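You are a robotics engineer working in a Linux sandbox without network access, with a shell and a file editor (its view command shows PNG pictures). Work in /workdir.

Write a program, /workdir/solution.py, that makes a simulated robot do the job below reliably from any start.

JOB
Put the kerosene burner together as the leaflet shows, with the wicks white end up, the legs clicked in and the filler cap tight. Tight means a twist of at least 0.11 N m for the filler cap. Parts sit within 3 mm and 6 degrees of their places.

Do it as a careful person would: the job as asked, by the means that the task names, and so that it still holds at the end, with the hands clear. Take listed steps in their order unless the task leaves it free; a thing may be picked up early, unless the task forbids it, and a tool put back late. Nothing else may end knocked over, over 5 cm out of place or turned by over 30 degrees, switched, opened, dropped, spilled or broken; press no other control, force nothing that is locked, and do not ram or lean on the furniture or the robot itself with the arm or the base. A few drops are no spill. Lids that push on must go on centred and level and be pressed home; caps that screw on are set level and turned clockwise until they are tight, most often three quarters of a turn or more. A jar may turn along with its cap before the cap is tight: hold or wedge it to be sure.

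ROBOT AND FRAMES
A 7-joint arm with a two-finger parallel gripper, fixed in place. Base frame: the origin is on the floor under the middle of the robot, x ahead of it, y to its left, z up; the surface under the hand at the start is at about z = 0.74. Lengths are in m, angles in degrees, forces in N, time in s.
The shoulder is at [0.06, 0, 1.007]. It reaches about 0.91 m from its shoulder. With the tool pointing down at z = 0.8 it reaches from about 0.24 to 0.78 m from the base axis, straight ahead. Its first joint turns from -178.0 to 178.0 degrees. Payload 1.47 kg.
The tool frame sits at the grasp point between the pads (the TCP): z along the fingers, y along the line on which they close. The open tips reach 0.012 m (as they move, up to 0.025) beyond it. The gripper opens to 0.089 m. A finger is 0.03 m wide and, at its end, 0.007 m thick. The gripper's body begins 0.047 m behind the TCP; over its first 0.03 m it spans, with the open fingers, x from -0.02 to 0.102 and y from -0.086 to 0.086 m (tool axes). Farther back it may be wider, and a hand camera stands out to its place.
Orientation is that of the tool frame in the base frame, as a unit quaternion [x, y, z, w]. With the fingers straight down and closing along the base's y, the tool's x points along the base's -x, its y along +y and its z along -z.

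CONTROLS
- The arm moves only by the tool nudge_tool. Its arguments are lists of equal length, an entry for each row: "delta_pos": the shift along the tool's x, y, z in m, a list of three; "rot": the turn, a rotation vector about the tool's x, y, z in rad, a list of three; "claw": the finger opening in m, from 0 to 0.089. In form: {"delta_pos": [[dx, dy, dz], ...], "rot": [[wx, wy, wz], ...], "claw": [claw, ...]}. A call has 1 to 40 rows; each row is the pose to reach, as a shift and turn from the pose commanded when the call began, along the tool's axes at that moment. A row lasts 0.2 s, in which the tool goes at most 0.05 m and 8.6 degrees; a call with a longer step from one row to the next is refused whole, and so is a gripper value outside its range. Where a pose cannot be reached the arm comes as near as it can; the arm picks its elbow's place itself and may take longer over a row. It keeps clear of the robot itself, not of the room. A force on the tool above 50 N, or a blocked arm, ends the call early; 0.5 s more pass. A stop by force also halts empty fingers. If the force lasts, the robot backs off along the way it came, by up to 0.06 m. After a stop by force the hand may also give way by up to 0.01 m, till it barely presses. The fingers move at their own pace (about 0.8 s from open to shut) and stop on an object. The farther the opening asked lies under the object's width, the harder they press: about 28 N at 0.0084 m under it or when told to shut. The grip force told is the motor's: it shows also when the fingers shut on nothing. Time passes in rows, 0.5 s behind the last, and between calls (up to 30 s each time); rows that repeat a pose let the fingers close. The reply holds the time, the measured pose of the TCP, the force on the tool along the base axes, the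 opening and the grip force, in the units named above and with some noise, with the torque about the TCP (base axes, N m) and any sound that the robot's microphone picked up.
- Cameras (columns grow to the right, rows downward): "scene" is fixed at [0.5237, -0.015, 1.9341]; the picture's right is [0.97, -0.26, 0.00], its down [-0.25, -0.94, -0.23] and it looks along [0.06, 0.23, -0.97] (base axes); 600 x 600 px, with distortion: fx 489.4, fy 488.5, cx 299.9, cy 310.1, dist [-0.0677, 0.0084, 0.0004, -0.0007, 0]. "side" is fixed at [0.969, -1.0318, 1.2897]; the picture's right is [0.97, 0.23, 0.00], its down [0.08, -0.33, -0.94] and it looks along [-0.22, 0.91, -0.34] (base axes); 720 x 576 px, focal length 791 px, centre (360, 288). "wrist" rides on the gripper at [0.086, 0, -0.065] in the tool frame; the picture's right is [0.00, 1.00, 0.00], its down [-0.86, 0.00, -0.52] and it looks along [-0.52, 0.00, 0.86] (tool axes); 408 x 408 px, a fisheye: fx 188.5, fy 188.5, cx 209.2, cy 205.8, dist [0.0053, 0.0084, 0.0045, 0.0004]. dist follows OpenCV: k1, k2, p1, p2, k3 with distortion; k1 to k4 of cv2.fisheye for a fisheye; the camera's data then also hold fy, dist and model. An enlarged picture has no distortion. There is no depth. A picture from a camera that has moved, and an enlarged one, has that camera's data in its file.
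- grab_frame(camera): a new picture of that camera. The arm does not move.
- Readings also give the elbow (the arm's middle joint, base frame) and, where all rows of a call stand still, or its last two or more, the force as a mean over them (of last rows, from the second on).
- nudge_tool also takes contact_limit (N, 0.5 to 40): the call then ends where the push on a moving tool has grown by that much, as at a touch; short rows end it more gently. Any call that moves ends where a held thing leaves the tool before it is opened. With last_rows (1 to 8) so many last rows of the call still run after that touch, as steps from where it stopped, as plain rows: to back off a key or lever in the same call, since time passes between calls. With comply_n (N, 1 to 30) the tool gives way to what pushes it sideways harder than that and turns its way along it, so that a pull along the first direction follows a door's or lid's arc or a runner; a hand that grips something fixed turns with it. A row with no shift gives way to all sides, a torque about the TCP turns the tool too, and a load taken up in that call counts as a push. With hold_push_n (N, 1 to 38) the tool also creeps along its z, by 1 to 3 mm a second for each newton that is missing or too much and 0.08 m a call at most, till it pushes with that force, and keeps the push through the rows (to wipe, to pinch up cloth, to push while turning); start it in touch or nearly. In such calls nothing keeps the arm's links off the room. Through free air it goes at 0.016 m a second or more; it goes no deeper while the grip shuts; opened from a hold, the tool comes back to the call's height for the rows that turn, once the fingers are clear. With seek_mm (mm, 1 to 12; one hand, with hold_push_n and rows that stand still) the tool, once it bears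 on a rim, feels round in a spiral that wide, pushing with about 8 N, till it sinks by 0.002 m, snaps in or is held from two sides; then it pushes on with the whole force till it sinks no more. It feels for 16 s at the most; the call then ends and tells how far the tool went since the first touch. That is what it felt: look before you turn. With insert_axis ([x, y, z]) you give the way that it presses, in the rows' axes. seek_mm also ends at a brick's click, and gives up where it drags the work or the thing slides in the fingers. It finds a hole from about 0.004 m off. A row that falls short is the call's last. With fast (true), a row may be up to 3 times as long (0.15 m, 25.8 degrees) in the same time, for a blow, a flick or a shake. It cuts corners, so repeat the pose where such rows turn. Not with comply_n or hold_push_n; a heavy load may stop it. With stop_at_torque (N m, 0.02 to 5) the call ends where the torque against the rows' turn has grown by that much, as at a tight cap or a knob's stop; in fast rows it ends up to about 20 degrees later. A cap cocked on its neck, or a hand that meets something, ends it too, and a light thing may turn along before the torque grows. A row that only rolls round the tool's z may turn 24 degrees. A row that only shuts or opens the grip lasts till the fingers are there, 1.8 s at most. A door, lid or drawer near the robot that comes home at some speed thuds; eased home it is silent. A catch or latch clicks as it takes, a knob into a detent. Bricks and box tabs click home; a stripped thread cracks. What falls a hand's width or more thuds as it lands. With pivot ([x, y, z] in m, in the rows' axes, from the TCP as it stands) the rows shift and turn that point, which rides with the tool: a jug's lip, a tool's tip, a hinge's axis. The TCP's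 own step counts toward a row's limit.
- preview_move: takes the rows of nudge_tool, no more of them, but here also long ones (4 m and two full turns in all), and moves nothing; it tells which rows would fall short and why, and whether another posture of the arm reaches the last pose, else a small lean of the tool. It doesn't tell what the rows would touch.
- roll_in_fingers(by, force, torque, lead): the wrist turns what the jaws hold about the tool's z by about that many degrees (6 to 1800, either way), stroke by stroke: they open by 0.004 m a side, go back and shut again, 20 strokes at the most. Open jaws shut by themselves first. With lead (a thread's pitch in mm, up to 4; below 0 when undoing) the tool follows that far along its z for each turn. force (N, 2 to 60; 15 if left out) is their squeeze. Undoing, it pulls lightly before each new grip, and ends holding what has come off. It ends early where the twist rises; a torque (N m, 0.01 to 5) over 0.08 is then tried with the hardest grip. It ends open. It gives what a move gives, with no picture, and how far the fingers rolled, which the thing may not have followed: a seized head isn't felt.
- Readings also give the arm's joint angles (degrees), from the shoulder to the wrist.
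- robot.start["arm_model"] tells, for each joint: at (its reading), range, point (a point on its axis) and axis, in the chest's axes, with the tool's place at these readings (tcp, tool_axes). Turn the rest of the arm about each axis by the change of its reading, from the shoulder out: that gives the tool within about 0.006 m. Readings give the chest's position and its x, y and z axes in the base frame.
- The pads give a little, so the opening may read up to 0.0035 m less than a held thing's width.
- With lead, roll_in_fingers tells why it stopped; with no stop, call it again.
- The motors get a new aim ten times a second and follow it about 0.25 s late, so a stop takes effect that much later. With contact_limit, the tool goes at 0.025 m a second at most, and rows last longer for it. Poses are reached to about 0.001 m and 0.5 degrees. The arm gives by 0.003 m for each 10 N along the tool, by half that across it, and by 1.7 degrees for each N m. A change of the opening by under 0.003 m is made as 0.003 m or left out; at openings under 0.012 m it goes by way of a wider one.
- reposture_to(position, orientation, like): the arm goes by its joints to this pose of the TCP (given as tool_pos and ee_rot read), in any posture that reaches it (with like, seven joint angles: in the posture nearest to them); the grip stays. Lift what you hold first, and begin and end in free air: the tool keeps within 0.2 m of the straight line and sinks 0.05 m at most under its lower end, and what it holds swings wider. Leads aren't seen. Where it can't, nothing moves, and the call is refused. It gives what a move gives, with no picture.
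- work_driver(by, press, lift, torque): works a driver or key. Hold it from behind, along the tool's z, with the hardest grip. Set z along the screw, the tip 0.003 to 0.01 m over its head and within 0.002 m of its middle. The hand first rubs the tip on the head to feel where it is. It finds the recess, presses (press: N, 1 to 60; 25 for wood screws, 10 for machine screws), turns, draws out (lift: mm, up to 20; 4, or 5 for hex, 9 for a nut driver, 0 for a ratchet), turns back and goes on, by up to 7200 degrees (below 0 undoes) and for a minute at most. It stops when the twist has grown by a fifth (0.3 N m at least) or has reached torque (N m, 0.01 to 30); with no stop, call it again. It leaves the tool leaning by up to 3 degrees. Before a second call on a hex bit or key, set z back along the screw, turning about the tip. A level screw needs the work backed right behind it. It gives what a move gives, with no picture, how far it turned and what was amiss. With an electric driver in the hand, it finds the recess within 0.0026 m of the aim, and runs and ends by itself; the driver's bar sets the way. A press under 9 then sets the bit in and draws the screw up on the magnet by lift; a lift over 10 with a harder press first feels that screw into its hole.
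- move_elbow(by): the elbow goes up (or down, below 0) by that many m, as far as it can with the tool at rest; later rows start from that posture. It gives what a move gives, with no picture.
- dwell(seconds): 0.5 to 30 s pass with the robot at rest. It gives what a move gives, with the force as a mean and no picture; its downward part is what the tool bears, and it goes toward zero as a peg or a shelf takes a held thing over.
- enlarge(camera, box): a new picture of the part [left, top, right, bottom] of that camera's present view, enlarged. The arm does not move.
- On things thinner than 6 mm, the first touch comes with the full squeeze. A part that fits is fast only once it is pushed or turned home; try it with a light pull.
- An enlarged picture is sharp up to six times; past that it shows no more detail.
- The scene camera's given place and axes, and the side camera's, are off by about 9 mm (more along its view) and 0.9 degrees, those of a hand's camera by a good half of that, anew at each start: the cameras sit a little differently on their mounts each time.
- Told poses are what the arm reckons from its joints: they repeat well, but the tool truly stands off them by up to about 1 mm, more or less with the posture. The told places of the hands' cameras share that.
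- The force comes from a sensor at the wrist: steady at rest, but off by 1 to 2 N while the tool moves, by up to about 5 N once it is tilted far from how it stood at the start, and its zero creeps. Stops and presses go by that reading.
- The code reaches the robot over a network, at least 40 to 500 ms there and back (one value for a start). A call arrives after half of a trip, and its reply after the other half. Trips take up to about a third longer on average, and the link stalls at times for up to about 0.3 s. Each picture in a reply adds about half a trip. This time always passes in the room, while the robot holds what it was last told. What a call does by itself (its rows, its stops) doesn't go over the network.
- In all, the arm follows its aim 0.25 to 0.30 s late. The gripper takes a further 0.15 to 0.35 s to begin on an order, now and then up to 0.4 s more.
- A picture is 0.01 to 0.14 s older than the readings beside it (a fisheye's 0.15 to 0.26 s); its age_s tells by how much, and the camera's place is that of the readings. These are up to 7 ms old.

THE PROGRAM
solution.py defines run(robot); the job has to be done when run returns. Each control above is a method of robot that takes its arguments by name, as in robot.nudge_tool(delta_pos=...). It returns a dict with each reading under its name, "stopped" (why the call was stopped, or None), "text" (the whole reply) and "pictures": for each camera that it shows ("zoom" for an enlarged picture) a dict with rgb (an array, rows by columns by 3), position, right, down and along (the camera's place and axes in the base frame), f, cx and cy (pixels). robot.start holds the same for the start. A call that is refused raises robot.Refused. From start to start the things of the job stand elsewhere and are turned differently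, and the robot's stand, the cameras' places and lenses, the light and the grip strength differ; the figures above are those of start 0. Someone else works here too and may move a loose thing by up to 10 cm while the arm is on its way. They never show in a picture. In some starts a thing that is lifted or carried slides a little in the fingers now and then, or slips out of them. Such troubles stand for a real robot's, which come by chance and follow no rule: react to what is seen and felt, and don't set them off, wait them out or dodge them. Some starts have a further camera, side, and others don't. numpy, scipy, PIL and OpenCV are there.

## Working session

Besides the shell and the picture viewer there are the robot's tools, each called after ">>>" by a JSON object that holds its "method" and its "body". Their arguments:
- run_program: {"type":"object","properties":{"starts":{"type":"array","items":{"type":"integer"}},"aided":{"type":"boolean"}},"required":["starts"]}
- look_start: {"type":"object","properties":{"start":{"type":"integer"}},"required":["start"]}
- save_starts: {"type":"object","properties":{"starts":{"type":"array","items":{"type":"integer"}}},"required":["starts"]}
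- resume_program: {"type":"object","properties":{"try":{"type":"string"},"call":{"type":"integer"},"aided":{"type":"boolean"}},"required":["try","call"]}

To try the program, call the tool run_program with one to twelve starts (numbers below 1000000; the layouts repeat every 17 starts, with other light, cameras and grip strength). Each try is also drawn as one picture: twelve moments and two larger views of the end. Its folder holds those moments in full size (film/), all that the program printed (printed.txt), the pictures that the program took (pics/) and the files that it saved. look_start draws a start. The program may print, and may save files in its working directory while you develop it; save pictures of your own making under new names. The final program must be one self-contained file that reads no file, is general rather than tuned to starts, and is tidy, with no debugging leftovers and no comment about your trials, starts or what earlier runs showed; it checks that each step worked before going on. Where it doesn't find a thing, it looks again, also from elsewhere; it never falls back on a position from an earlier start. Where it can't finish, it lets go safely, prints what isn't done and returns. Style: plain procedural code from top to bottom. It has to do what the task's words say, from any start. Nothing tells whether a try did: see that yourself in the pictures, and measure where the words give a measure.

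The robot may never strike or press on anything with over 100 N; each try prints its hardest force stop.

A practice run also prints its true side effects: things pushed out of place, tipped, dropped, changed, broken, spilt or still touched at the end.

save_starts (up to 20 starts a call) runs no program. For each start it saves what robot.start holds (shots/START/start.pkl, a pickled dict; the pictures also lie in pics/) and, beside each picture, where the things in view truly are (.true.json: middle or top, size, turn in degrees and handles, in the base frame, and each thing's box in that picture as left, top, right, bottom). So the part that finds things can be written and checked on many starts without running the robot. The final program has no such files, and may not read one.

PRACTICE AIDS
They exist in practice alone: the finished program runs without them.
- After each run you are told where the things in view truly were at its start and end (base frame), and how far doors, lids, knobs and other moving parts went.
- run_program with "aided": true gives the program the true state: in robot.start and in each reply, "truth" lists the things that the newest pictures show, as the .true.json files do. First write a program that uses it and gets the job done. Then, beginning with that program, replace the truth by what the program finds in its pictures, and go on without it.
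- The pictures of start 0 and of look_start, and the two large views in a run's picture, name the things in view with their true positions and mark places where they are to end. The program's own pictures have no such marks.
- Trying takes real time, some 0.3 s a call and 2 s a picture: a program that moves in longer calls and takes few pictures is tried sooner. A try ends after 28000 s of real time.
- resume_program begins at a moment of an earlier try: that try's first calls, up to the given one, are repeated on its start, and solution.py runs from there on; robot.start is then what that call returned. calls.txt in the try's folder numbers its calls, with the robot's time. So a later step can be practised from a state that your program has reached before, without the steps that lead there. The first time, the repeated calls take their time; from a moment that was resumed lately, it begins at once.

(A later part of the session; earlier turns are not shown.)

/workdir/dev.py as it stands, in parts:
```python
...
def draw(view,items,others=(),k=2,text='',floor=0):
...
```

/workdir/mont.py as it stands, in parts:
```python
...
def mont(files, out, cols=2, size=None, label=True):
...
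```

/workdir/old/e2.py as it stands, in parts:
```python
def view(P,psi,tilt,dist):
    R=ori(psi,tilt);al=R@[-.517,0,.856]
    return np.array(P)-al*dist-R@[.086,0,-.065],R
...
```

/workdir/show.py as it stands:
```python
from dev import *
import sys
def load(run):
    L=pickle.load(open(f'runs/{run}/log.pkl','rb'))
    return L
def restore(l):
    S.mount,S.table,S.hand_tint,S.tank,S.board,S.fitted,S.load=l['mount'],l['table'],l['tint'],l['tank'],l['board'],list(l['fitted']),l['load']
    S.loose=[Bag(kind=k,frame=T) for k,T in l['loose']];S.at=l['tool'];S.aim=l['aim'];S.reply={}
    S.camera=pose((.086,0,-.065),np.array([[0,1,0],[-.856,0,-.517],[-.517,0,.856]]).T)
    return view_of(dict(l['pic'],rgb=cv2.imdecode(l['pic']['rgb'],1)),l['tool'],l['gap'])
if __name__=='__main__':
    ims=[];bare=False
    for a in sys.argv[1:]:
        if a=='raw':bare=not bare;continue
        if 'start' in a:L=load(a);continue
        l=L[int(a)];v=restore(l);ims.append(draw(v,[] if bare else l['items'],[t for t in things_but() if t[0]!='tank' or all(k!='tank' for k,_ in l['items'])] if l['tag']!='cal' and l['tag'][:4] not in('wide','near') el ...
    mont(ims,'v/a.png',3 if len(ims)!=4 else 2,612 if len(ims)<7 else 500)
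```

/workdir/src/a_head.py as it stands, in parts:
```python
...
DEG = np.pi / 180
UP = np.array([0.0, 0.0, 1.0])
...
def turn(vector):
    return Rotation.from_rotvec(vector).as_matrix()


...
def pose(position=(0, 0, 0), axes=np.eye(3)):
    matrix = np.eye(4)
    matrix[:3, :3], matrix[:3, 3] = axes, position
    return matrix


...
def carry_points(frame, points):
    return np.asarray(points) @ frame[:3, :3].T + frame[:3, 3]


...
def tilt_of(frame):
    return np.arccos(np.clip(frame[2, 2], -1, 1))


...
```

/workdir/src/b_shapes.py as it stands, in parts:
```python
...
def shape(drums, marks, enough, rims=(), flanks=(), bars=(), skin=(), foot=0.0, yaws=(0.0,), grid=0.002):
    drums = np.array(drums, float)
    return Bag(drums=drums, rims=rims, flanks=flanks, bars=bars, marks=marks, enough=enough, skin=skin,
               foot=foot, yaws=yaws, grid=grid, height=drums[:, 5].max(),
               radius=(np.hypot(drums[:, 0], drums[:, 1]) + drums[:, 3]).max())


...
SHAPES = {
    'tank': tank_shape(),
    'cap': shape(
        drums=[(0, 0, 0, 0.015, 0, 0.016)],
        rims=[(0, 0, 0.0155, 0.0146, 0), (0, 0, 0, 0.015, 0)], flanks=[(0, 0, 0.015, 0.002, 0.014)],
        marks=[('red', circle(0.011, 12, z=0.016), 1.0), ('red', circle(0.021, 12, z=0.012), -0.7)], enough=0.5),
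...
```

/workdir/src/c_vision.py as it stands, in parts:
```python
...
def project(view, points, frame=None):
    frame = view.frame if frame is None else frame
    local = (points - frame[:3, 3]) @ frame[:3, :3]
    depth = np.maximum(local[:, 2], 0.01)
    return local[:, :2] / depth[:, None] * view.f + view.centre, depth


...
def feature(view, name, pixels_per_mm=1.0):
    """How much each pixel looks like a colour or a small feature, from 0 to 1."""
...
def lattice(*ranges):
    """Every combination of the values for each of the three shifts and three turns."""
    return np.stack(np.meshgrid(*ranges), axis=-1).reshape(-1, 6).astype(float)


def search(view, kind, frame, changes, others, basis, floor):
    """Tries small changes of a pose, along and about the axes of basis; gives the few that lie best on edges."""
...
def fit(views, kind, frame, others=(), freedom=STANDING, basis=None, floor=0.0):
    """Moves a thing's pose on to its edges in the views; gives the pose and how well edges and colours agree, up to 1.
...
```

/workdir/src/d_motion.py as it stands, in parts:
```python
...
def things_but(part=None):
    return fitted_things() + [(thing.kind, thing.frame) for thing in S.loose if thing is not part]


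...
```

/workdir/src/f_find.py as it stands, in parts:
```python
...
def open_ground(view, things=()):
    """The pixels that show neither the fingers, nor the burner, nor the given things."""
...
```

>>> {"method": "run_program", "body": {"starts": [130,131,132,133,134,135,136,137], "aided": true}}

```text
start 130: the program crashed; ended at 184 s after 76 calls; force stops 0; side effects: ks spreader is still touched; picture: runs/036_start130/film.png
truly, at the start (base frame, m): kerosene tank middle [0.568, 0.146, 0.788], turned 44.0 degrees; wick tube middle [0.243, 0.248, 0.771], turned -41.0 degrees; wick tube middle [0.275, 0.22, 0.771], turned -41.0 degrees; wick tube middle [0.307, 0.193, 0.771], turned -41.0 degrees; wick tube middle [0.27, 0.28, 0.771], turned -41.0 degrees; wick tube middle [0.302, 0.252, 0.771], turned -41.0 degrees; wick tube middle [0.334, 0.225, 0.771], turned -41.0 degrees; inner flame tube middle [0.333, 0.47, 0.775], turned 136.0 degrees; outer flame tube middle [0.47, 0.351, 0.778], turned 67.0 degrees; burner jacket middle [0.508, 0.546, 0.788], turned 149.0 degrees; flame spreader middle [0.754, -0.264, 0.752], turned 151.0 degrees; pot ring middle [0.857, 0.009, 0.756], turned -27.0 degrees; burner leg middle [0.61, -0.067, 0.813], turned -46.0 degrees; burner leg middle [0.645, -0.103, 0.813], turned -46.0 degrees; burner leg middle [0.68, -0.139, 0.813], turned -46.0 degrees; filler cap middle [0.524, -0.073, 0.748], turned 128.0 degrees
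truly, at the end (base frame, m): kerosene tank middle [0.568, 0.146, 0.788], turned 44.0 degrees; wick tube middle [0.243, 0.248, 0.771], turned -41.0 degrees; wick tube middle [0.275, 0.22, 0.771], turned -41.0 degrees; wick tube middle [0.307, 0.193, 0.771], turned -41.0 degrees; wick tube middle [0.27, 0.28, 0.771], turned -41.0 degrees; wick tube middle [0.302, 0.252, 0.771], turned -41.0 degrees; wick tube middle [0.334, 0.225, 0.771], turned -41.0 degrees; inner flame tube middle [0.333, 0.47, 0.775], turned 136.0 degrees; outer flame tube middle [0.47, 0.351, 0.778], turned 67.0 degrees; burner jacket middle [0.508, 0.546, 0.788], turned 149.0 degrees; flame spreader middle [0.727, -0.254, 0.854], turned 111.0 degrees; pot ring middle [0.857, 0.009, 0.756], turned -27.0 degrees; burner leg middle [0.61, -0.067, 0.813], turned -46.0 degrees; burner leg middle [0.645, -0.103, 0.813], turned -46.0 degrees; burner leg middle [0.68, -0.139, 0.813], turned -46.0 degrees; filler cap middle [0.524, -0.073, 0.748], turned 128.0 degrees
Traceback (most recent call last):
  File "solution.py", line 1990, in run
    set_down(home)
    ~~~~~~~~^^^^^^
  File "solution.py", line 1583, in set_down
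    travel(raised(tool, 0.05))
    ~~~~~~^^^^^^^^^^^^^^^^^^^^
  File "solution.py", line 944, in travel
    go(path + glide(path[-1], goal), claw)
    ~~^^^^^^^^^^^^^^^^^^^^^^^^^^^^^^^^^^^^
  File "solution.py", line 1940, in go
    return _go(path, claw)
  File "solution.py", line 912, in go
    raise Mishap('the arm did not get where it was sent')
<run_path>.Mishap: the arm did not get where it was sent

During handling of the above exception, another exception occurred:

Traceback (most recent call last):
  File "solution.py", line 1994, in run
    report.append('FAIL ' + [l for l in LINES if 'MISHAP' in l][-1])
                            ~~~~~~~~~~~~~~~~~~~~~~~~~~~~~~~~~~~^^^^
IndexError: list index out of range

start 131: the program ran to its end; ended at 428 s after 194 calls; force stops 0; side effects: none; picture: runs/036_start131/film.png
truly, at the start (base frame, m): kerosene tank middle [0.646, 0.132, 0.788], turned -35.0 degrees; wick tube middle [0.316, 0.267, 0.771], turned -43.0 degrees; wick tube middle [0.347, 0.238, 0.771], turned -43.0 degrees; wick tube middle [0.377, 0.21, 0.771], turned -43.0 degrees; wick tube middle [0.345, 0.298, 0.771], turned -43.0 degrees; wick tube middle [0.375, 0.269, 0.771], turned -43.0 degrees; wick tube middle [0.406, 0.24, 0.771], turned -43.0 degrees; inner flame tube middle [0.357, 0.399, 0.775], turned 89.0 degrees; outer flame tube middle [0.526, 0.334, 0.778], turned 177.0 degrees; burner jacket middle [0.426, 0.52, 0.788], turned 117.0 degrees; flame spreader middle [0.848, -0.278, 0.752], turned 68.0 degrees; pot ring middle [0.882, -0.066, 0.756], turned -133.0 degrees; burner leg middle [0.673, -0.141, 0.813], turned -51.0 degrees; burner leg middle [0.704, -0.18, 0.813], turned -51.0 degrees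; burner leg middle [0.735, -0.219, 0.813], turned -51.0 degrees; filler cap middle [0.567, -0.05, 0.748], turned 69.0 degrees
truly, at the end (base frame, m): kerosene tank middle [0.646, 0.132, 0.788], turned -35.0 degrees; wick tube middle [0.316, 0.267, 0.771], turned -43.0 degrees; wick tube middle [0.347, 0.238, 0.771], turned -43.0 degrees; wick tube middle [0.377, 0.21, 0.771], turned -43.0 degrees; wick tube middle [0.345, 0.298, 0.771], turned -43.0 degrees; wick tube middle [0.375, 0.269, 0.771], turned -43.0 degrees; wick tube middle [0.406, 0.24, 0.771], turned -43.0 degrees; inner flame tube middle [0.357, 0.399, 0.775], turned 89.0 degrees; outer flame tube middle [0.526, 0.334, 0.778], turned 177.0 degrees; burner jacket middle [0.426, 0.52, 0.788], turned 117.0 degrees; flame spreader middle [0.855, -0.186, 0.758], turned -21.0 degrees; pot ring middle [0.806, -0.068, 0.756], turned -123.0 degrees; burner leg middle [0.673, -0.141, 0.813], turned -51.0 degrees; burner leg middle [0.704, -0.18, 0.813], turned -51.0 degrees; burner leg middle [0.735, -0.219, 0.813], turned -51.0 degrees; filler cap middle [0.567, -0.05, 0.748], turned 69.0 degrees
ok ok FAIL [422] MISHAP the flame spreader was not found and taken

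start 132: the program ran to its end; ended at 214 s after 84 calls; force stops 0; side effects: none; picture: runs/036_start132/film.png
truly, at the start (base frame, m): kerosene tank middle [0.629, 0.262, 0.788], turned -60.0 degrees; wick tube middle [0.32, 0.351, 0.771], turned -44.0 degrees; wick tube middle [0.35, 0.322, 0.771], turned -44.0 degrees; wick tube middle [0.38, 0.292, 0.771], turned -44.0 degrees; wick tube middle [0.349, 0.381, 0.771], turned -44.0 degrees; wick tube middle [0.379, 0.352, 0.771], turned -44.0 degrees; wick tube middle [0.409, 0.323, 0.771], turned -44.0 degrees; inner flame tube middle [0.347, 0.547, 0.775], turned 100.0 degrees; outer flame tube middle [0.479, 0.461, 0.778], turned -130.0 degrees; burner jacket middle [0.433, 0.676, 0.788], turned -1.0 degrees; flame spreader middle [0.849, -0.192, 0.752], turned 8.0 degrees; pot ring middle [0.894, 0.048, 0.756], turned -147.0 degrees; burner leg middle [0.66, 0.015, 0.813], turned -40.0 degrees; burner leg middle [0.698, -0.017, 0.813], turned -40.0 degrees; burner leg middle [0.736, -0.049, 0.813], turned -40.0 degrees; filler cap middle [0.472, 0.143, 0.748], turned 103.0 degrees
truly, at the end (base frame, m): kerosene tank middle [0.629, 0.262, 0.788], turned -60.0 degrees; wick tube middle [0.32, 0.351, 0.771], turned -44.0 degrees; wick tube middle [0.35, 0.322, 0.771], turned -44.0 degrees; wick tube middle [0.38, 0.292, 0.771], turned -44.0 degrees; wick tube middle [0.349, 0.381, 0.771], turned -44.0 degrees; wick tube middle [0.379, 0.352, 0.771], turned -44.0 degrees; wick tube middle [0.409, 0.323, 0.771], turned -44.0 degrees; inner flame tube middle [0.347, 0.547, 0.775], turned 100.0 degrees; outer flame tube middle [0.479, 0.461, 0.778], turned -130.0 degrees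; burner jacket middle [0.433, 0.676, 0.788], turned -1.0 degrees; flame spreader middle [0.893, -0.15, 0.753], turned -64.0 degrees; pot ring middle [0.894, 0.048, 0.756], turned -147.0 degrees; burner leg middle [0.66, 0.015, 0.813], turned -40.0 degrees; burner leg middle [0.698, -0.017, 0.813], turned -40.0 degrees; burner leg middle [0.736, -0.049, 0.813], turned -40.0 degrees; filler cap middle [0.472, 0.143, 0.748], turned 103.0 degrees
FAIL [208] MISHAP the flame spreader was not found and taken

start 133: the program ran to its end; ended at 201 s after 84 calls; force stops 0; side effects: none; picture: runs/036_start133/film.png
truly, at the start (base frame, m): kerosene tank middle [0.667, 0.152, 0.788], turned -42.0 degrees; wick tube middle [0.354, 0.298, 0.771], turned -43.0 degrees; wick tube middle [0.385, 0.269, 0.771], turned -43.0 degrees; wick tube middle [0.415, 0.24, 0.771], turned -43.0 degrees; wick tube middle [0.383, 0.328, 0.771], turned -43.0 degrees; wick tube middle [0.414, 0.299, 0.771], turned -43.0 degrees; wick tube middle [0.444, 0.27, 0.771], turned -43.0 degrees; inner flame tube middle [0.24, 0.337, 0.775], turned 74.0 degrees; outer flame tube middle [0.722, 0.4, 0.778], turned 178.0 degrees; burner jacket middle [0.494, 0.556, 0.788], turned -6.0 degrees; flame spreader middle [0.875, -0.263, 0.752], turned -98.0 degrees; pot ring middle [0.926, -0.028, 0.756], turned -40.0 degrees; burner leg middle [0.692, -0.092, 0.813], turned -37.0 degrees; burner leg middle [0.732, -0.122, 0.813], turned -37.0 degrees; burner leg middle [0.772, -0.152, 0.813], turned -37.0 degrees; filler cap middle [0.529, 0.026, 0.748], turned -140.0 degrees
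truly, at the end (base frame, m): kerosene tank middle [0.667, 0.152, 0.788], turned -42.0 degrees; wick tube middle [0.354, 0.298, 0.771], turned -43.0 degrees; wick tube middle [0.385, 0.269, 0.771], turned -43.0 degrees; wick tube middle [0.415, 0.24, 0.771], turned -43.0 degrees; wick tube middle [0.383, 0.328, 0.771], turned -43.0 degrees; wick tube middle [0.414, 0.299, 0.771], turned -43.0 degrees; wick tube middle [0.444, 0.27, 0.771], turned -43.0 degrees; inner flame tube middle [0.24, 0.337, 0.775], turned 74.0 degrees; outer flame tube middle [0.722, 0.4, 0.778], turned 178.0 degrees; burner jacket middle [0.494, 0.556, 0.788], turned -6.0 degrees; flame spreader middle [0.749, -0.043, 0.753], turned -67.0 degrees; pot ring middle [0.926, -0.028, 0.756], turned -40.0 degrees; burner leg middle [0.692, -0.092, 0.813], turned -37.0 degrees; burner leg middle [0.732, -0.122, 0.813], turned -37.0 degrees; burner leg middle [0.772, -0.152, 0.813], turned -36.0 degrees; filler cap middle [0.529, 0.026, 0.748], turned -140.0 degrees
FAIL [195] MISHAP the flame spreader was not found and taken

start 134: the program crashed; ended at 131 s after 52 calls; force stops 0; side effects: ks spreader is still touched; picture: runs/036_start134/film.png
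truly, at the start (base frame, m): kerosene tank middle [0.667, 0.144, 0.788], turned 132.0 degrees; wick tube middle [0.291, 0.209, 0.771], turned -39.0 degrees; wick tube middle [0.324, 0.183, 0.771], turned -39.0 degrees; wick tube middle [0.356, 0.157, 0.771], turned -39.0 degrees; wick tube middle [0.317, 0.242, 0.771], turned -39.0 degrees; wick tube middle [0.35, 0.216, 0.771], turned -39.0 degrees; wick tube middle [0.383, 0.19, 0.771], turned -39.0 degrees; inner flame tube middle [0.389, 0.377, 0.775], turned -156.0 degrees; outer flame tube middle [0.459, 0.263, 0.778], turned -79.0 degrees; burner jacket middle [0.577, 0.489, 0.788], turned 0.0 degrees; flame spreader middle [0.82, -0.322, 0.752], turned -118.0 degrees; pot ring middle [0.872, -0.052, 0.756], turned -34.0 degrees; burner leg middle [0.643, -0.12, 0.813], turned -49.0 degrees; burner leg middle [0.676, -0.158, 0.813], turned -49.0 degrees; burner leg middle [0.709, -0.195, 0.813], turned -49.0 degrees; filler cap middle [0.508, 0.066, 0.748], turned -177.0 degrees
truly, at the end (base frame, m): kerosene tank middle [0.667, 0.144, 0.788], turned 132.0 degrees; wick tube middle [0.291, 0.209, 0.771], turned -39.0 degrees; wick tube middle [0.324, 0.183, 0.771], turned -39.0 degrees; wick tube middle [0.356, 0.157, 0.771], turned -39.0 degrees; wick tube middle [0.317, 0.242, 0.771], turned -39.0 degrees; wick tube middle [0.35, 0.216, 0.771], turned -39.0 degrees; wick tube middle [0.383, 0.19, 0.771], turned -39.0 degrees; inner flame tube middle [0.389, 0.377, 0.775], turned -156.0 degrees; outer flame tube middle [0.459, 0.263, 0.778], turned -79.0 degrees; burner jacket middle [0.577, 0.489, 0.788], turned 0.0 degrees; flame spreader middle [0.813, -0.321, 0.822], turned -124.0 degrees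; pot ring middle [0.872, -0.052, 0.756], turned -34.0 degrees; burner leg middle [0.643, -0.12, 0.813], turned -49.0 degrees; burner leg middle [0.676, -0.158, 0.813], turned -49.0 degrees; burner leg middle [0.709, -0.195, 0.813], turned -49.0 degrees; filler cap middle [0.508, 0.066, 0.748], turned -177.0 degrees
Traceback (most recent call last):
  File "solution.py", line 1990, in run
    set_down(home)
    ~~~~~~~~^^^^^^
  File "solution.py", line 1583, in set_down
    travel(raised(tool, 0.05))
    ~~~~~~^^^^^^^^^^^^^^^^^^^^
  File "solution.py", line 944, in travel
    go(path + glide(path[-1], goal), claw)
    ~~^^^^^^^^^^^^^^^^^^^^^^^^^^^^^^^^^^^^
  File "solution.py", line 1940, in go
    return _go(path, claw)
  File "solution.py", line 912, in go
    raise Mishap('the arm did not get where it was sent')
<run_path>.Mishap: the arm did not get where it was sent

During handling of the above exception, another exception occurred:

Traceback (most recent call last):
  File "solution.py", line 1994, in run
    report.append('FAIL ' + [l for l in LINES if 'MISHAP' in l][-1])
                            ~~~~~~~~~~~~~~~~~~~~~~~~~~~~~~~~~~~^^^^
IndexError: list index out of range

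start 135: the program ran to its end; ended at 208 s after 84 calls; force stops 0; side effects: none; picture: runs/036_start135/film.png
truly, at the start (base frame, m): kerosene tank middle [0.622, 0.096, 0.788], turned -46.0 degrees; wick tube middle [0.352, 0.221, 0.771], turned -54.0 degrees; wick tube middle [0.377, 0.187, 0.771], turned -54.0 degrees; wick tube middle [0.402, 0.153, 0.771], turned -54.0 degrees; wick tube middle [0.386, 0.246, 0.771], turned -54.0 degrees; wick tube middle [0.411, 0.212, 0.771], turned -54.0 degrees; wick tube middle [0.436, 0.178, 0.771], turned -54.0 degrees; inner flame tube middle [0.223, 0.332, 0.775], turned 144.0 degrees; outer flame tube middle [0.468, 0.317, 0.778], turned -113.0 degrees; burner jacket middle [0.515, 0.553, 0.788], turned 65.0 degrees; flame spreader middle [0.856, -0.268, 0.752], turned 64.0 degrees; pot ring middle [0.907, -0.062, 0.756], turned 44.0 degrees; burner leg middle [0.649, -0.125, 0.813], turned -39.0 degrees; burner leg middle [0.688, -0.157, 0.813], turned -39.0 degrees; burner leg middle [0.726, -0.189, 0.813], turned -39.0 degrees; filler cap middle [0.558, -0.101, 0.748], turned 153.0 degrees
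truly, at the end (base frame, m): kerosene tank middle [0.622, 0.096, 0.788], turned -46.0 degrees; wick tube middle [0.352, 0.221, 0.771], turned -54.0 degrees; wick tube middle [0.377, 0.187, 0.771], turned -54.0 degrees; wick tube middle [0.402, 0.153, 0.771], turned -54.0 degrees; wick tube middle [0.386, 0.246, 0.771], turned -54.0 degrees; wick tube middle [0.411, 0.212, 0.771], turned -54.0 degrees; wick tube middle [0.436, 0.178, 0.771], turned -54.0 degrees; inner flame tube middle [0.223, 0.332, 0.775], turned 144.0 degrees; outer flame tube middle [0.468, 0.317, 0.778], turned -113.0 degrees; burner jacket middle [0.515, 0.553, 0.788], turned 65.0 degrees; flame spreader middle [0.764, -0.13, 0.753], turned -140.0 degrees; pot ring middle [0.908, -0.062, 0.756], turned 44.0 degrees; burner leg middle [0.649, -0.125, 0.813], turned -39.0 degrees; burner leg middle [0.688, -0.157, 0.813], turned -39.0 degrees; burner leg middle [0.726, -0.189, 0.813], turned -39.0 degrees; filler cap middle [0.558, -0.101, 0.748], turned 153.0 degrees
FAIL [202] MISHAP the flame spreader was not found and taken

start 136: the program ran to its end; ended at 351 s after 154 calls; force stops 0; side effects: none; picture: runs/036_start136/film.png
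truly, at the start (base frame, m): kerosene tank middle [0.631, 0.272, 0.788], turned -36.0 degrees; wick tube middle [0.396, 0.474, 0.771], turned -69.0 degrees; wick tube middle [0.412, 0.435, 0.771], turned -69.0 degrees; wick tube middle [0.427, 0.396, 0.771], turned -69.0 degrees; wick tube middle [0.435, 0.49, 0.771], turned -69.0 degrees; wick tube middle [0.451, 0.45, 0.771], turned -69.0 degrees; wick tube middle [0.466, 0.411, 0.771], turned -69.0 degrees; inner flame tube middle [0.266, 0.532, 0.775], turned -16.0 degrees; outer flame tube middle [0.57, 0.527, 0.778], turned -126.0 degrees; burner jacket middle [0.337, 0.655, 0.788], turned 169.0 degrees; flame spreader middle [0.848, -0.158, 0.752], turned 173.0 degrees; pot ring middle [0.884, 0.083, 0.756], turned -57.0 degrees; burner leg middle [0.666, 0.018, 0.813], turned -39.0 degrees; burner leg middle [0.705, -0.014, 0.813], turned -39.0 degrees; burner leg middle [0.744, -0.045, 0.813], turned -39.0 degrees; filler cap middle [0.555, 0.091, 0.748], turned -95.0 degrees
truly, at the end (base frame, m): kerosene tank middle [0.631, 0.272, 0.788], turned -36.0 degrees; wick tube middle [0.396, 0.474, 0.771], turned -69.0 degrees; wick tube middle [0.412, 0.435, 0.771], turned -69.0 degrees; wick tube middle [0.427, 0.396, 0.771], turned -69.0 degrees; wick tube middle [0.435, 0.49, 0.771], turned -69.0 degrees; wick tube middle [0.451, 0.45, 0.771], turned -69.0 degrees; wick tube middle [0.466, 0.411, 0.771], turned -69.0 degrees; inner flame tube middle [0.266, 0.532, 0.775], turned -16.0 degrees; outer flame tube middle [0.57, 0.527, 0.778], turned -126.0 degrees; burner jacket middle [0.337, 0.655, 0.788], turned 169.0 degrees; flame spreader middle [0.792, -0.011, 0.757], turned -138.0 degrees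; pot ring middle [0.884, 0.083, 0.756], turned -57.0 degrees; burner leg middle [0.666, 0.018, 0.813], turned -39.0 degrees; burner leg middle [0.705, -0.014, 0.813], turned -39.0 degrees; burner leg middle [0.744, -0.045, 0.813], turned -39.0 degrees; filler cap middle [0.555, 0.091, 0.748], turned -95.0 degrees
ok ok FAIL [345] MISHAP the flame spreader was not found and taken

start 137: the program ran to its end; ended at 210 s after 99 calls; force stops 0; side effects: none; picture: runs/036_start137/film.png
truly, at the start (base frame, m): kerosene tank middle [0.465, 0.328, 0.788], turned 38.0 degrees; wick tube middle [0.162, 0.48, 0.771], turned -67.0 degrees; wick tube middle [0.179, 0.441, 0.771], turned -67.0 degrees; wick tube middle [0.195, 0.403, 0.771], turned -67.0 degrees; wick tube middle [0.2, 0.496, 0.771], turned -67.0 degrees; wick tube middle [0.217, 0.458, 0.771], turned -67.0 degrees; wick tube middle [0.234, 0.419, 0.771], turned -67.0 degrees; inner flame tube middle [0.263, 0.562, 0.775], turned 141.0 degrees; outer flame tube middle [0.386, 0.574, 0.778], turned -41.0 degrees; burner jacket middle [0.19, 0.71, 0.788], turned 0.0 degrees; flame spreader middle [0.707, -0.104, 0.752], turned -19.0 degrees; pot ring middle [0.781, 0.107, 0.756], turned -132.0 degrees; burner leg middle [0.548, 0.071, 0.813], turned -40.0 degrees; burner leg middle [0.587, 0.039, 0.813], turned -40.0 degrees; burner leg middle [0.625, 0.007, 0.813], turned -40.0 degrees; filler cap middle [0.719, 0.311, 0.748], turned 80.0 degrees
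truly, at the end (base frame, m): kerosene tank middle [0.465, 0.328, 0.788], turned 38.0 degrees; wick tube middle [0.162, 0.48, 0.771], turned -67.0 degrees; wick tube middle [0.179, 0.441, 0.771], turned -67.0 degrees; wick tube middle [0.195, 0.403, 0.771], turned -67.0 degrees; wick tube middle [0.2, 0.496, 0.771], turned -67.0 degrees; wick tube middle [0.217, 0.458, 0.771], turned -67.0 degrees; wick tube middle [0.234, 0.419, 0.771], turned -67.0 degrees; inner flame tube middle [0.263, 0.562, 0.775], turned 141.0 degrees; outer flame tube middle [0.386, 0.574, 0.778], turned -41.0 degrees; burner jacket middle [0.19, 0.71, 0.788], turned 0.0 degrees; flame spreader middle [0.701, -0.119, 0.753], turned 20.0 degrees; pot ring middle [0.781, 0.107, 0.756], turned -132.0 degrees; burner leg middle [0.548, 0.071, 0.813], turned -40.0 degrees; burner leg middle [0.587, 0.039, 0.813], turned -40.0 degrees; burner leg middle [0.625, 0.007, 0.813], turned -40.0 degrees; filler cap middle [0.719, 0.311, 0.748], turned 80.0 degrees
FAIL [205] MISHAP the flame spreader was not found and taken
```

```bash
cd /workdir && for s in 131 132 133 135 136 137; do echo == $s; grep -E "DROP|find spreader|wide spr|sweep|survey" runs/036_start$s/log.txt | sed 's/survey \[\(.\{40\}\).*/survey \1/' | tail -n +3 | awk '/DROP/{buf=""} {buf=buf"\n"$0} END{print buf}' | head -6; done; cat > t_v.py <<'E'
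from show import *
ims=[]
for s in sys.argv[2:]:
    L=load(f'{sys.argv[1]}_start{s}')
    c=[l for l in L if l['tag'][:4] in('wide','swee')]
    last=[t for l in c for t in (l['truth'] or []) if t['name']=='flame spreader'][-1]
    best=None
    for l in c[::-1]:
        t=[t for t in (l['truth'] or []) if t['name']=='flame spreader']
        if t and np.linalg.norm(np.array(t[0]['centre'])-last['centre'])<.003:
            v=restore(l);u,d=project(v,np.array([last['centre']]));r=int(.07*v.f/d[0])
            if 20<u.min() and u.max()<380 and (best is None or r>best[0]):best=r,v,u[0]
    print(s,last)
    if best:
        r,v,u=best;im=cv2.getRectSubPix(cv2.cvtColor(v.image.clip(0,255).astype(np.uint8),cv2.COLOR_RGB2BGR),(2*r,2*r),tuple(map(float,u)));ims.append(cv2.resize(im,(400,400),interpolation=cv2.INTER_CUBIC))
mont(ims,'v/a.png',3,400)
E
python3 t_v.py 036 131 132 133 135 136 137 | cut -c1-250
```

```text
== 131

[233] DROP spreader [ 0.815 -0.143  0.942]
[237] survey ('spreader', [0.856, -0.178]), ('cap', [
[253]   find spreader [0.53, 0.15, 0.16]
[253] #23 wide spreader
[266]   find spreader [0.44, 0.18, 0.19]
== 132

[92] DROP spreader [ 0.83  -0.084  0.944]
[95] survey ('spreader', [0.892, -0.158]), ('cap', [
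[109]   find spreader [0.31, 0.25, 0.22]
[109] #11 wide spreader
[115] survey ('spreader', [0.892, -0.158]), ('cap', [
== 133

[87] DROP spreader [ 0.816 -0.066  0.942]
[91] survey ('spreader', [0.749, -0.044]), ('cap', [
[106]   find spreader [0.32, 0.29, 0.34]
[106] #11 wide spreader
[111] survey ('spreader', [0.749, -0.044]), ('cap', [
== 135

[89] DROP spreader [ 0.767 -0.072  0.941]
[93] survey ('spreader', [0.777, -0.131]), ('cap', [
[107]   find spreader [0.33, 0.28, 0.25]
[107] #11 wide spreader
[113] survey ('spreader', [0.777, -0.131]), ('cap', [
== 136

[228] DROP spreader [ 0.817 -0.018  0.944]
[232] survey ('spreader', [0.796, -0.008]), ('cap', [
[247]   find spreader [0.42, 0.2, 0.2]
[247] #23 wide spreader
[253] survey ('spreader', [0.796, -0.008]), ('cap', [
== 137

[121] DROP spreader [ 0.702 -0.068  0.94 ]
[124] survey ('spreader', [0.71, -0.118]), ('cap', [0
[136]   find spreader [0.39, 0.34, 0.31]
[136] #14 wide spreader
[141] survey ('spreader', [0.71, -0.118]), ('cap', [0
131 {'name': 'flame spreader', 'centre': [0.855, -0.186, 0.758], 'size': [0.062, 0.062, 0.024], 'yaw': -21.0, 'tilt': 21, 'foot_top_z': [0.731, 0.785]}
132 {'name': 'flame spreader', 'centre': [0.893, -0.15, 0.753], 'size': [0.062, 0.062, 0.024], 'yaw': -64.0, 'tilt': 150, 'foot_top_z': [0.721, 0.785]}
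133 {'name': 'flame spreader', 'centre': [0.749, -0.043, 0.753], 'size': [0.062, 0.062, 0.024], 'yaw': -67.0, 'tilt': 150, 'foot_top_z': [0.721, 0.784]}
135 {'name': 'flame spreader', 'centre': [0.764, -0.13, 0.753], 'size': [0.062, 0.062, 0.024], 'yaw': -140.0, 'tilt': 150, 'foot_top_z': [0.722, 0.784]}
136 {'name': 'flame spreader', 'centre': [0.792, -0.011, 0.757], 'size': [0.062, 0.062, 0.024], 'yaw': -138.0, 'tilt': 19, 'foot_top_z': [0.736, 0.778]}
137 {'name': 'flame spreader', 'centre': [0.701, -0.119, 0.753], 'size': [0.062, 0.062, 0.024], 'yaw': 20.0, 'tilt': 150, 'foot_top_z': [0.722, 0.784]}
```

View /workdir/v/a.png

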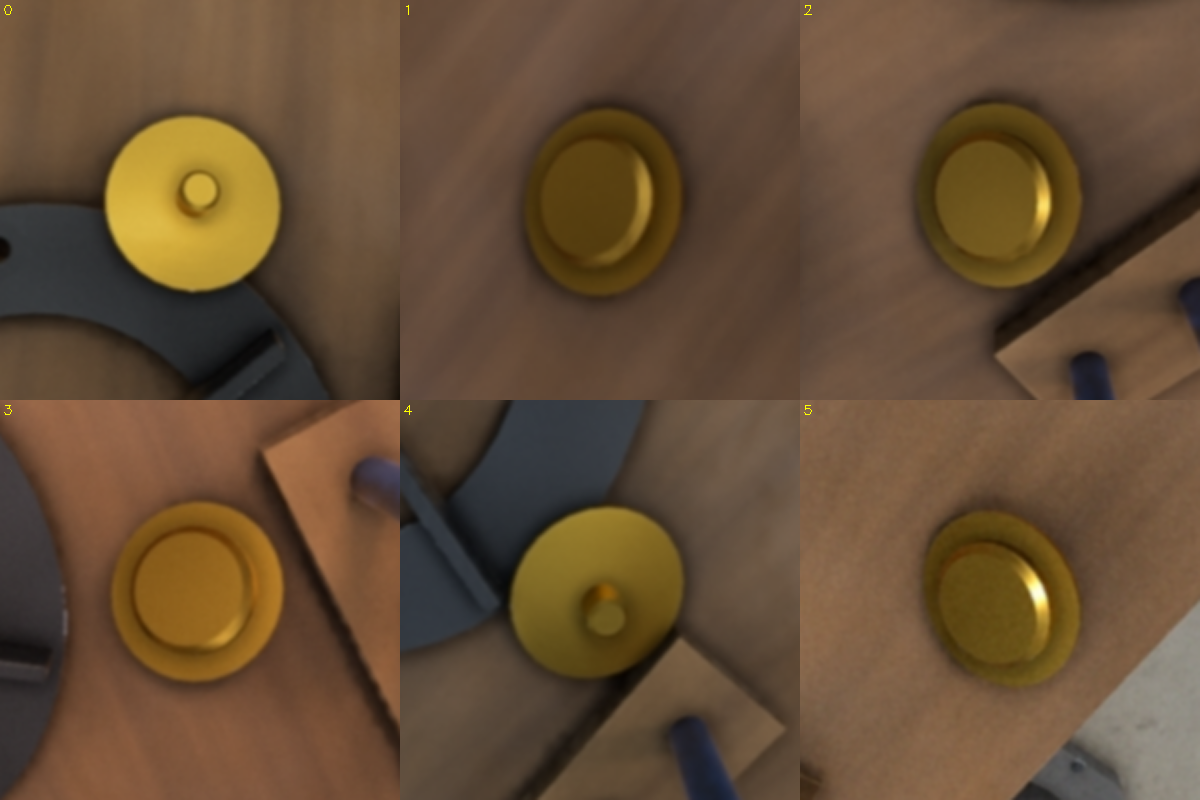

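```bash
cd /workdir && cat > t_tum.py <<'E'
from show import *
SHAPES['underside']=shape(drums=[(0,0,0,.019,0,.003),(0,0,0,.0215,.003,.006),(0,0,0,.031,.006,.0085)],
    rims=[(0,0,.006,.031,0),(0,0,0,.019,0),(0,0,.006,.022,0)],marks=[],enough=0)
def fit_tumbled(view, others):
    mask = (feature(view, 'yellow') * open_ground(view) > 0.5).astype(np.uint8)
    blob = max(cv2.findContours(mask, cv2.RETR_EXTERNAL, cv2.CHAIN_APPROX_NONE)[0], key=len)
    middle, sizes, _ = cv2.fitEllipse(blob)
    centre = carry_points(view.frame, np.append(middle - view.centre, view.f) * 0.063 / (max(sizes)+1))
    basis = pose(centre, view.frame[:3, :3])
    tilts = np.arange(-40, 41, 4) * DEG
    changes = lattice(*[(-0.0012, 0, 0.0012)] * 2, (-.008,0,.008), tilts, tilts, 0)
    out=[]
    for kind, flip in (('spreader', 0), ('underside', np.pi)):
        frame = pose(centre, turn((flip, 0, 0))) @ pose(-0.007 * UP)
        fits=[]
        for start in search(view, kind, frame, changes, others, basis, 0.0):
            for _ in range(2):start,s=fit([view], kind, start, others, (0.003, 0.003, 0.005, 0.1, 0.1, 1e-4))
            fits.append((start,s))
        out.append((kind,*max(fits,key=lambda p:p[1])))
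    return centre,out
ims=[]
for s in sys.argv[2:]:
    L=load(f'{sys.argv[1]}_start{s}');seen=[]
    for i,l in enumerate(L):
        if l['tag']!='wide spreader':continue
        t=[t for t in (l['truth'] or []) if t['name']=='flame spreader']
        if not t:continue
        t=t[0];key=(tuple(t['centre']),tuple(l['tool'][:3,3].round(2)))
        if key in seen:continue
        seen.append(key)
        v=restore(l);t0=time.time()
        c,out=fit_tumbled(v,[x for x in things_but() if x[0]!='spreader'])
        k,F,sup=max(out,key=lambda o:o[2])
        print(s,i,'true tilt',t.get('tilt',0),'blob',((c-t['centre'])*1e3).round(),[round(o[2],2) for o in out],'tilt %.0f'%(tilt_of(F)/DEG),((carry_points(F,.012*UP)-t['centre'])*1e3).round(1),'%.1fs'%(time.time()-t0))
        if t.get('tilt',0)>5:
            im=draw(v,[(k,F)],k=3);u=project(v,c[None])[0][0]*3;ims.append(cv2.getRectSubPix(im,(400,400),tuple(map(float,u))))
mont(ims,'v/a.png',4,400)
E
python3 t_tum.py 036 131 132 133 135 136 137
```

```text
131 8 true tilt 0 blob [ 2.  1. 15.] [np.float64(0.88), np.float64(0.42)] tilt 3 [2.2 0.4 3.4] 1.2s
131 11 true tilt 0 blob [ 1.  3. 17.] [np.float64(0.91), np.float64(0.42)] tilt 3 [ 1.7 -0.1  2.7] 1.1s
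131 14 true tilt 0 blob [ 0.  1. 14.] [np.float64(0.88), np.float64(0.42)] tilt 3 [ 1.1 -0.   1.3] 1.0s
131 17 true tilt 0 blob [2. 1. 5.] [np.float64(0.9), np.float64(0.42)] tilt 2 [2.6 0.8 0.9] 1.1s
131 20 true tilt 0 blob [ 1.  3. 13.] [np.float64(0.87), np.float64(0.42)] tilt 3 [1.4 2.2 1.9] 0.6s
131 23 true tilt 21 blob [1. 4. 4.] [np.float64(0.86), np.float64(0.42)] tilt 22 [2.4 0.9 3.6] 0.6s
131 25 true tilt 21 blob [2. 2. 5.] [np.float64(0.87), np.float64(0.44)] tilt 22 [2.4 0.3 2.8] 1.1s
132 8 true tilt 0 blob [ 1. -1.  4.] [np.float64(0.86), np.float64(0.42)] tilt 4 [ 0.8 -0.6  1.2] 1.0s
132 11 true tilt 150 blob [ 0. -2. 13.] [np.float64(0.67), np.float64(0.73)] tilt 149 [-0.2 -2.3  0.4] 1.1s
133 8 true tilt 0 blob [ 1.  1. 11.] [np.float64(0.86), np.float64(0.42)] tilt 1 [1.9 0.8 0.3] 1.1s
133 11 true tilt 150 blob [ 5.  0. 10.] [np.float64(0.58), np.float64(0.86)] tilt 149 [ 1.8 -1.1  1.2] 1.0s
133 13 true tilt 150 blob [5. 1. 8.] [np.float64(0.61), np.float64(0.85)] tilt 149 [ 1.6 -0.6  0.3] 1.0s
135 8 true tilt 0 blob [ 1. -0. 12.] [np.float64(0.88), np.float64(0.45)] tilt 3 [ 1.1 -1.5  0.7] 0.9s
135 11 true tilt 150 blob [ 2. -2.  3.] [np.float64(0.65), np.float64(0.84)] tilt 149 [ 0.6 -1.3 -1.5] 0.9s
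136 8 true tilt 0 blob [-0.  0.  4.] [np.float64(0.92), np.float64(0.42)] tilt 4 [-1.   0.3  0.3] 0.9s
136 11 true tilt 6 blob [-2.  2.  3.] [np.float64(0.92), np.float64(0.43)] tilt 4 [-1.1  1.3  0.9] 0.9s
136 14 true tilt 0 blob [-0. -0.  4.] [np.float64(0.92), np.float64(0.42)] tilt 4 [-0.7 -0.1  0.8] 0.9s
136 17 true tilt 0 blob [-0.  1. -1.] [np.float64(0.86), np.float64(0.44)] tilt 1 [-1.1  0.6  2.2] 0.8s
136 20 true tilt 0 blob [0. 1. 4.] [np.float64(0.92), np.float64(0.43)] tilt 4 [-0.4  0.7  0.8] 0.9s
136 23 true tilt 19 blob [3. 2. 5.] [np.float64(0.81), np.float64(0.34)] tilt 17 [-1.9  1.   0.8] 0.9s
137 8 true tilt 0 blob [ 3. -1.  1.] [np.float64(0.87), np.float64(0.52)] tilt 1 [-0.1 -0.8  1.2] 1.1s
137 11 true tilt 0 blob [ 3. -2.  1.] [np.float64(0.85), np.float64(0.53)] tilt 1 [-0.2 -1.2  1.4] 1.1s
137 14 true tilt 150 blob [ 3. -1.  5.] [np.float64(0.71), np.float64(0.76)] tilt 150 [ 1.8 -1.9  2.6] 1.0s
137 20 true tilt 150 blob [ 3. -1.  5.] [np.float64(0.69), np.float64(0.83)] tilt 149 [ 0.8 -2.1  1.2] 1.1s
```

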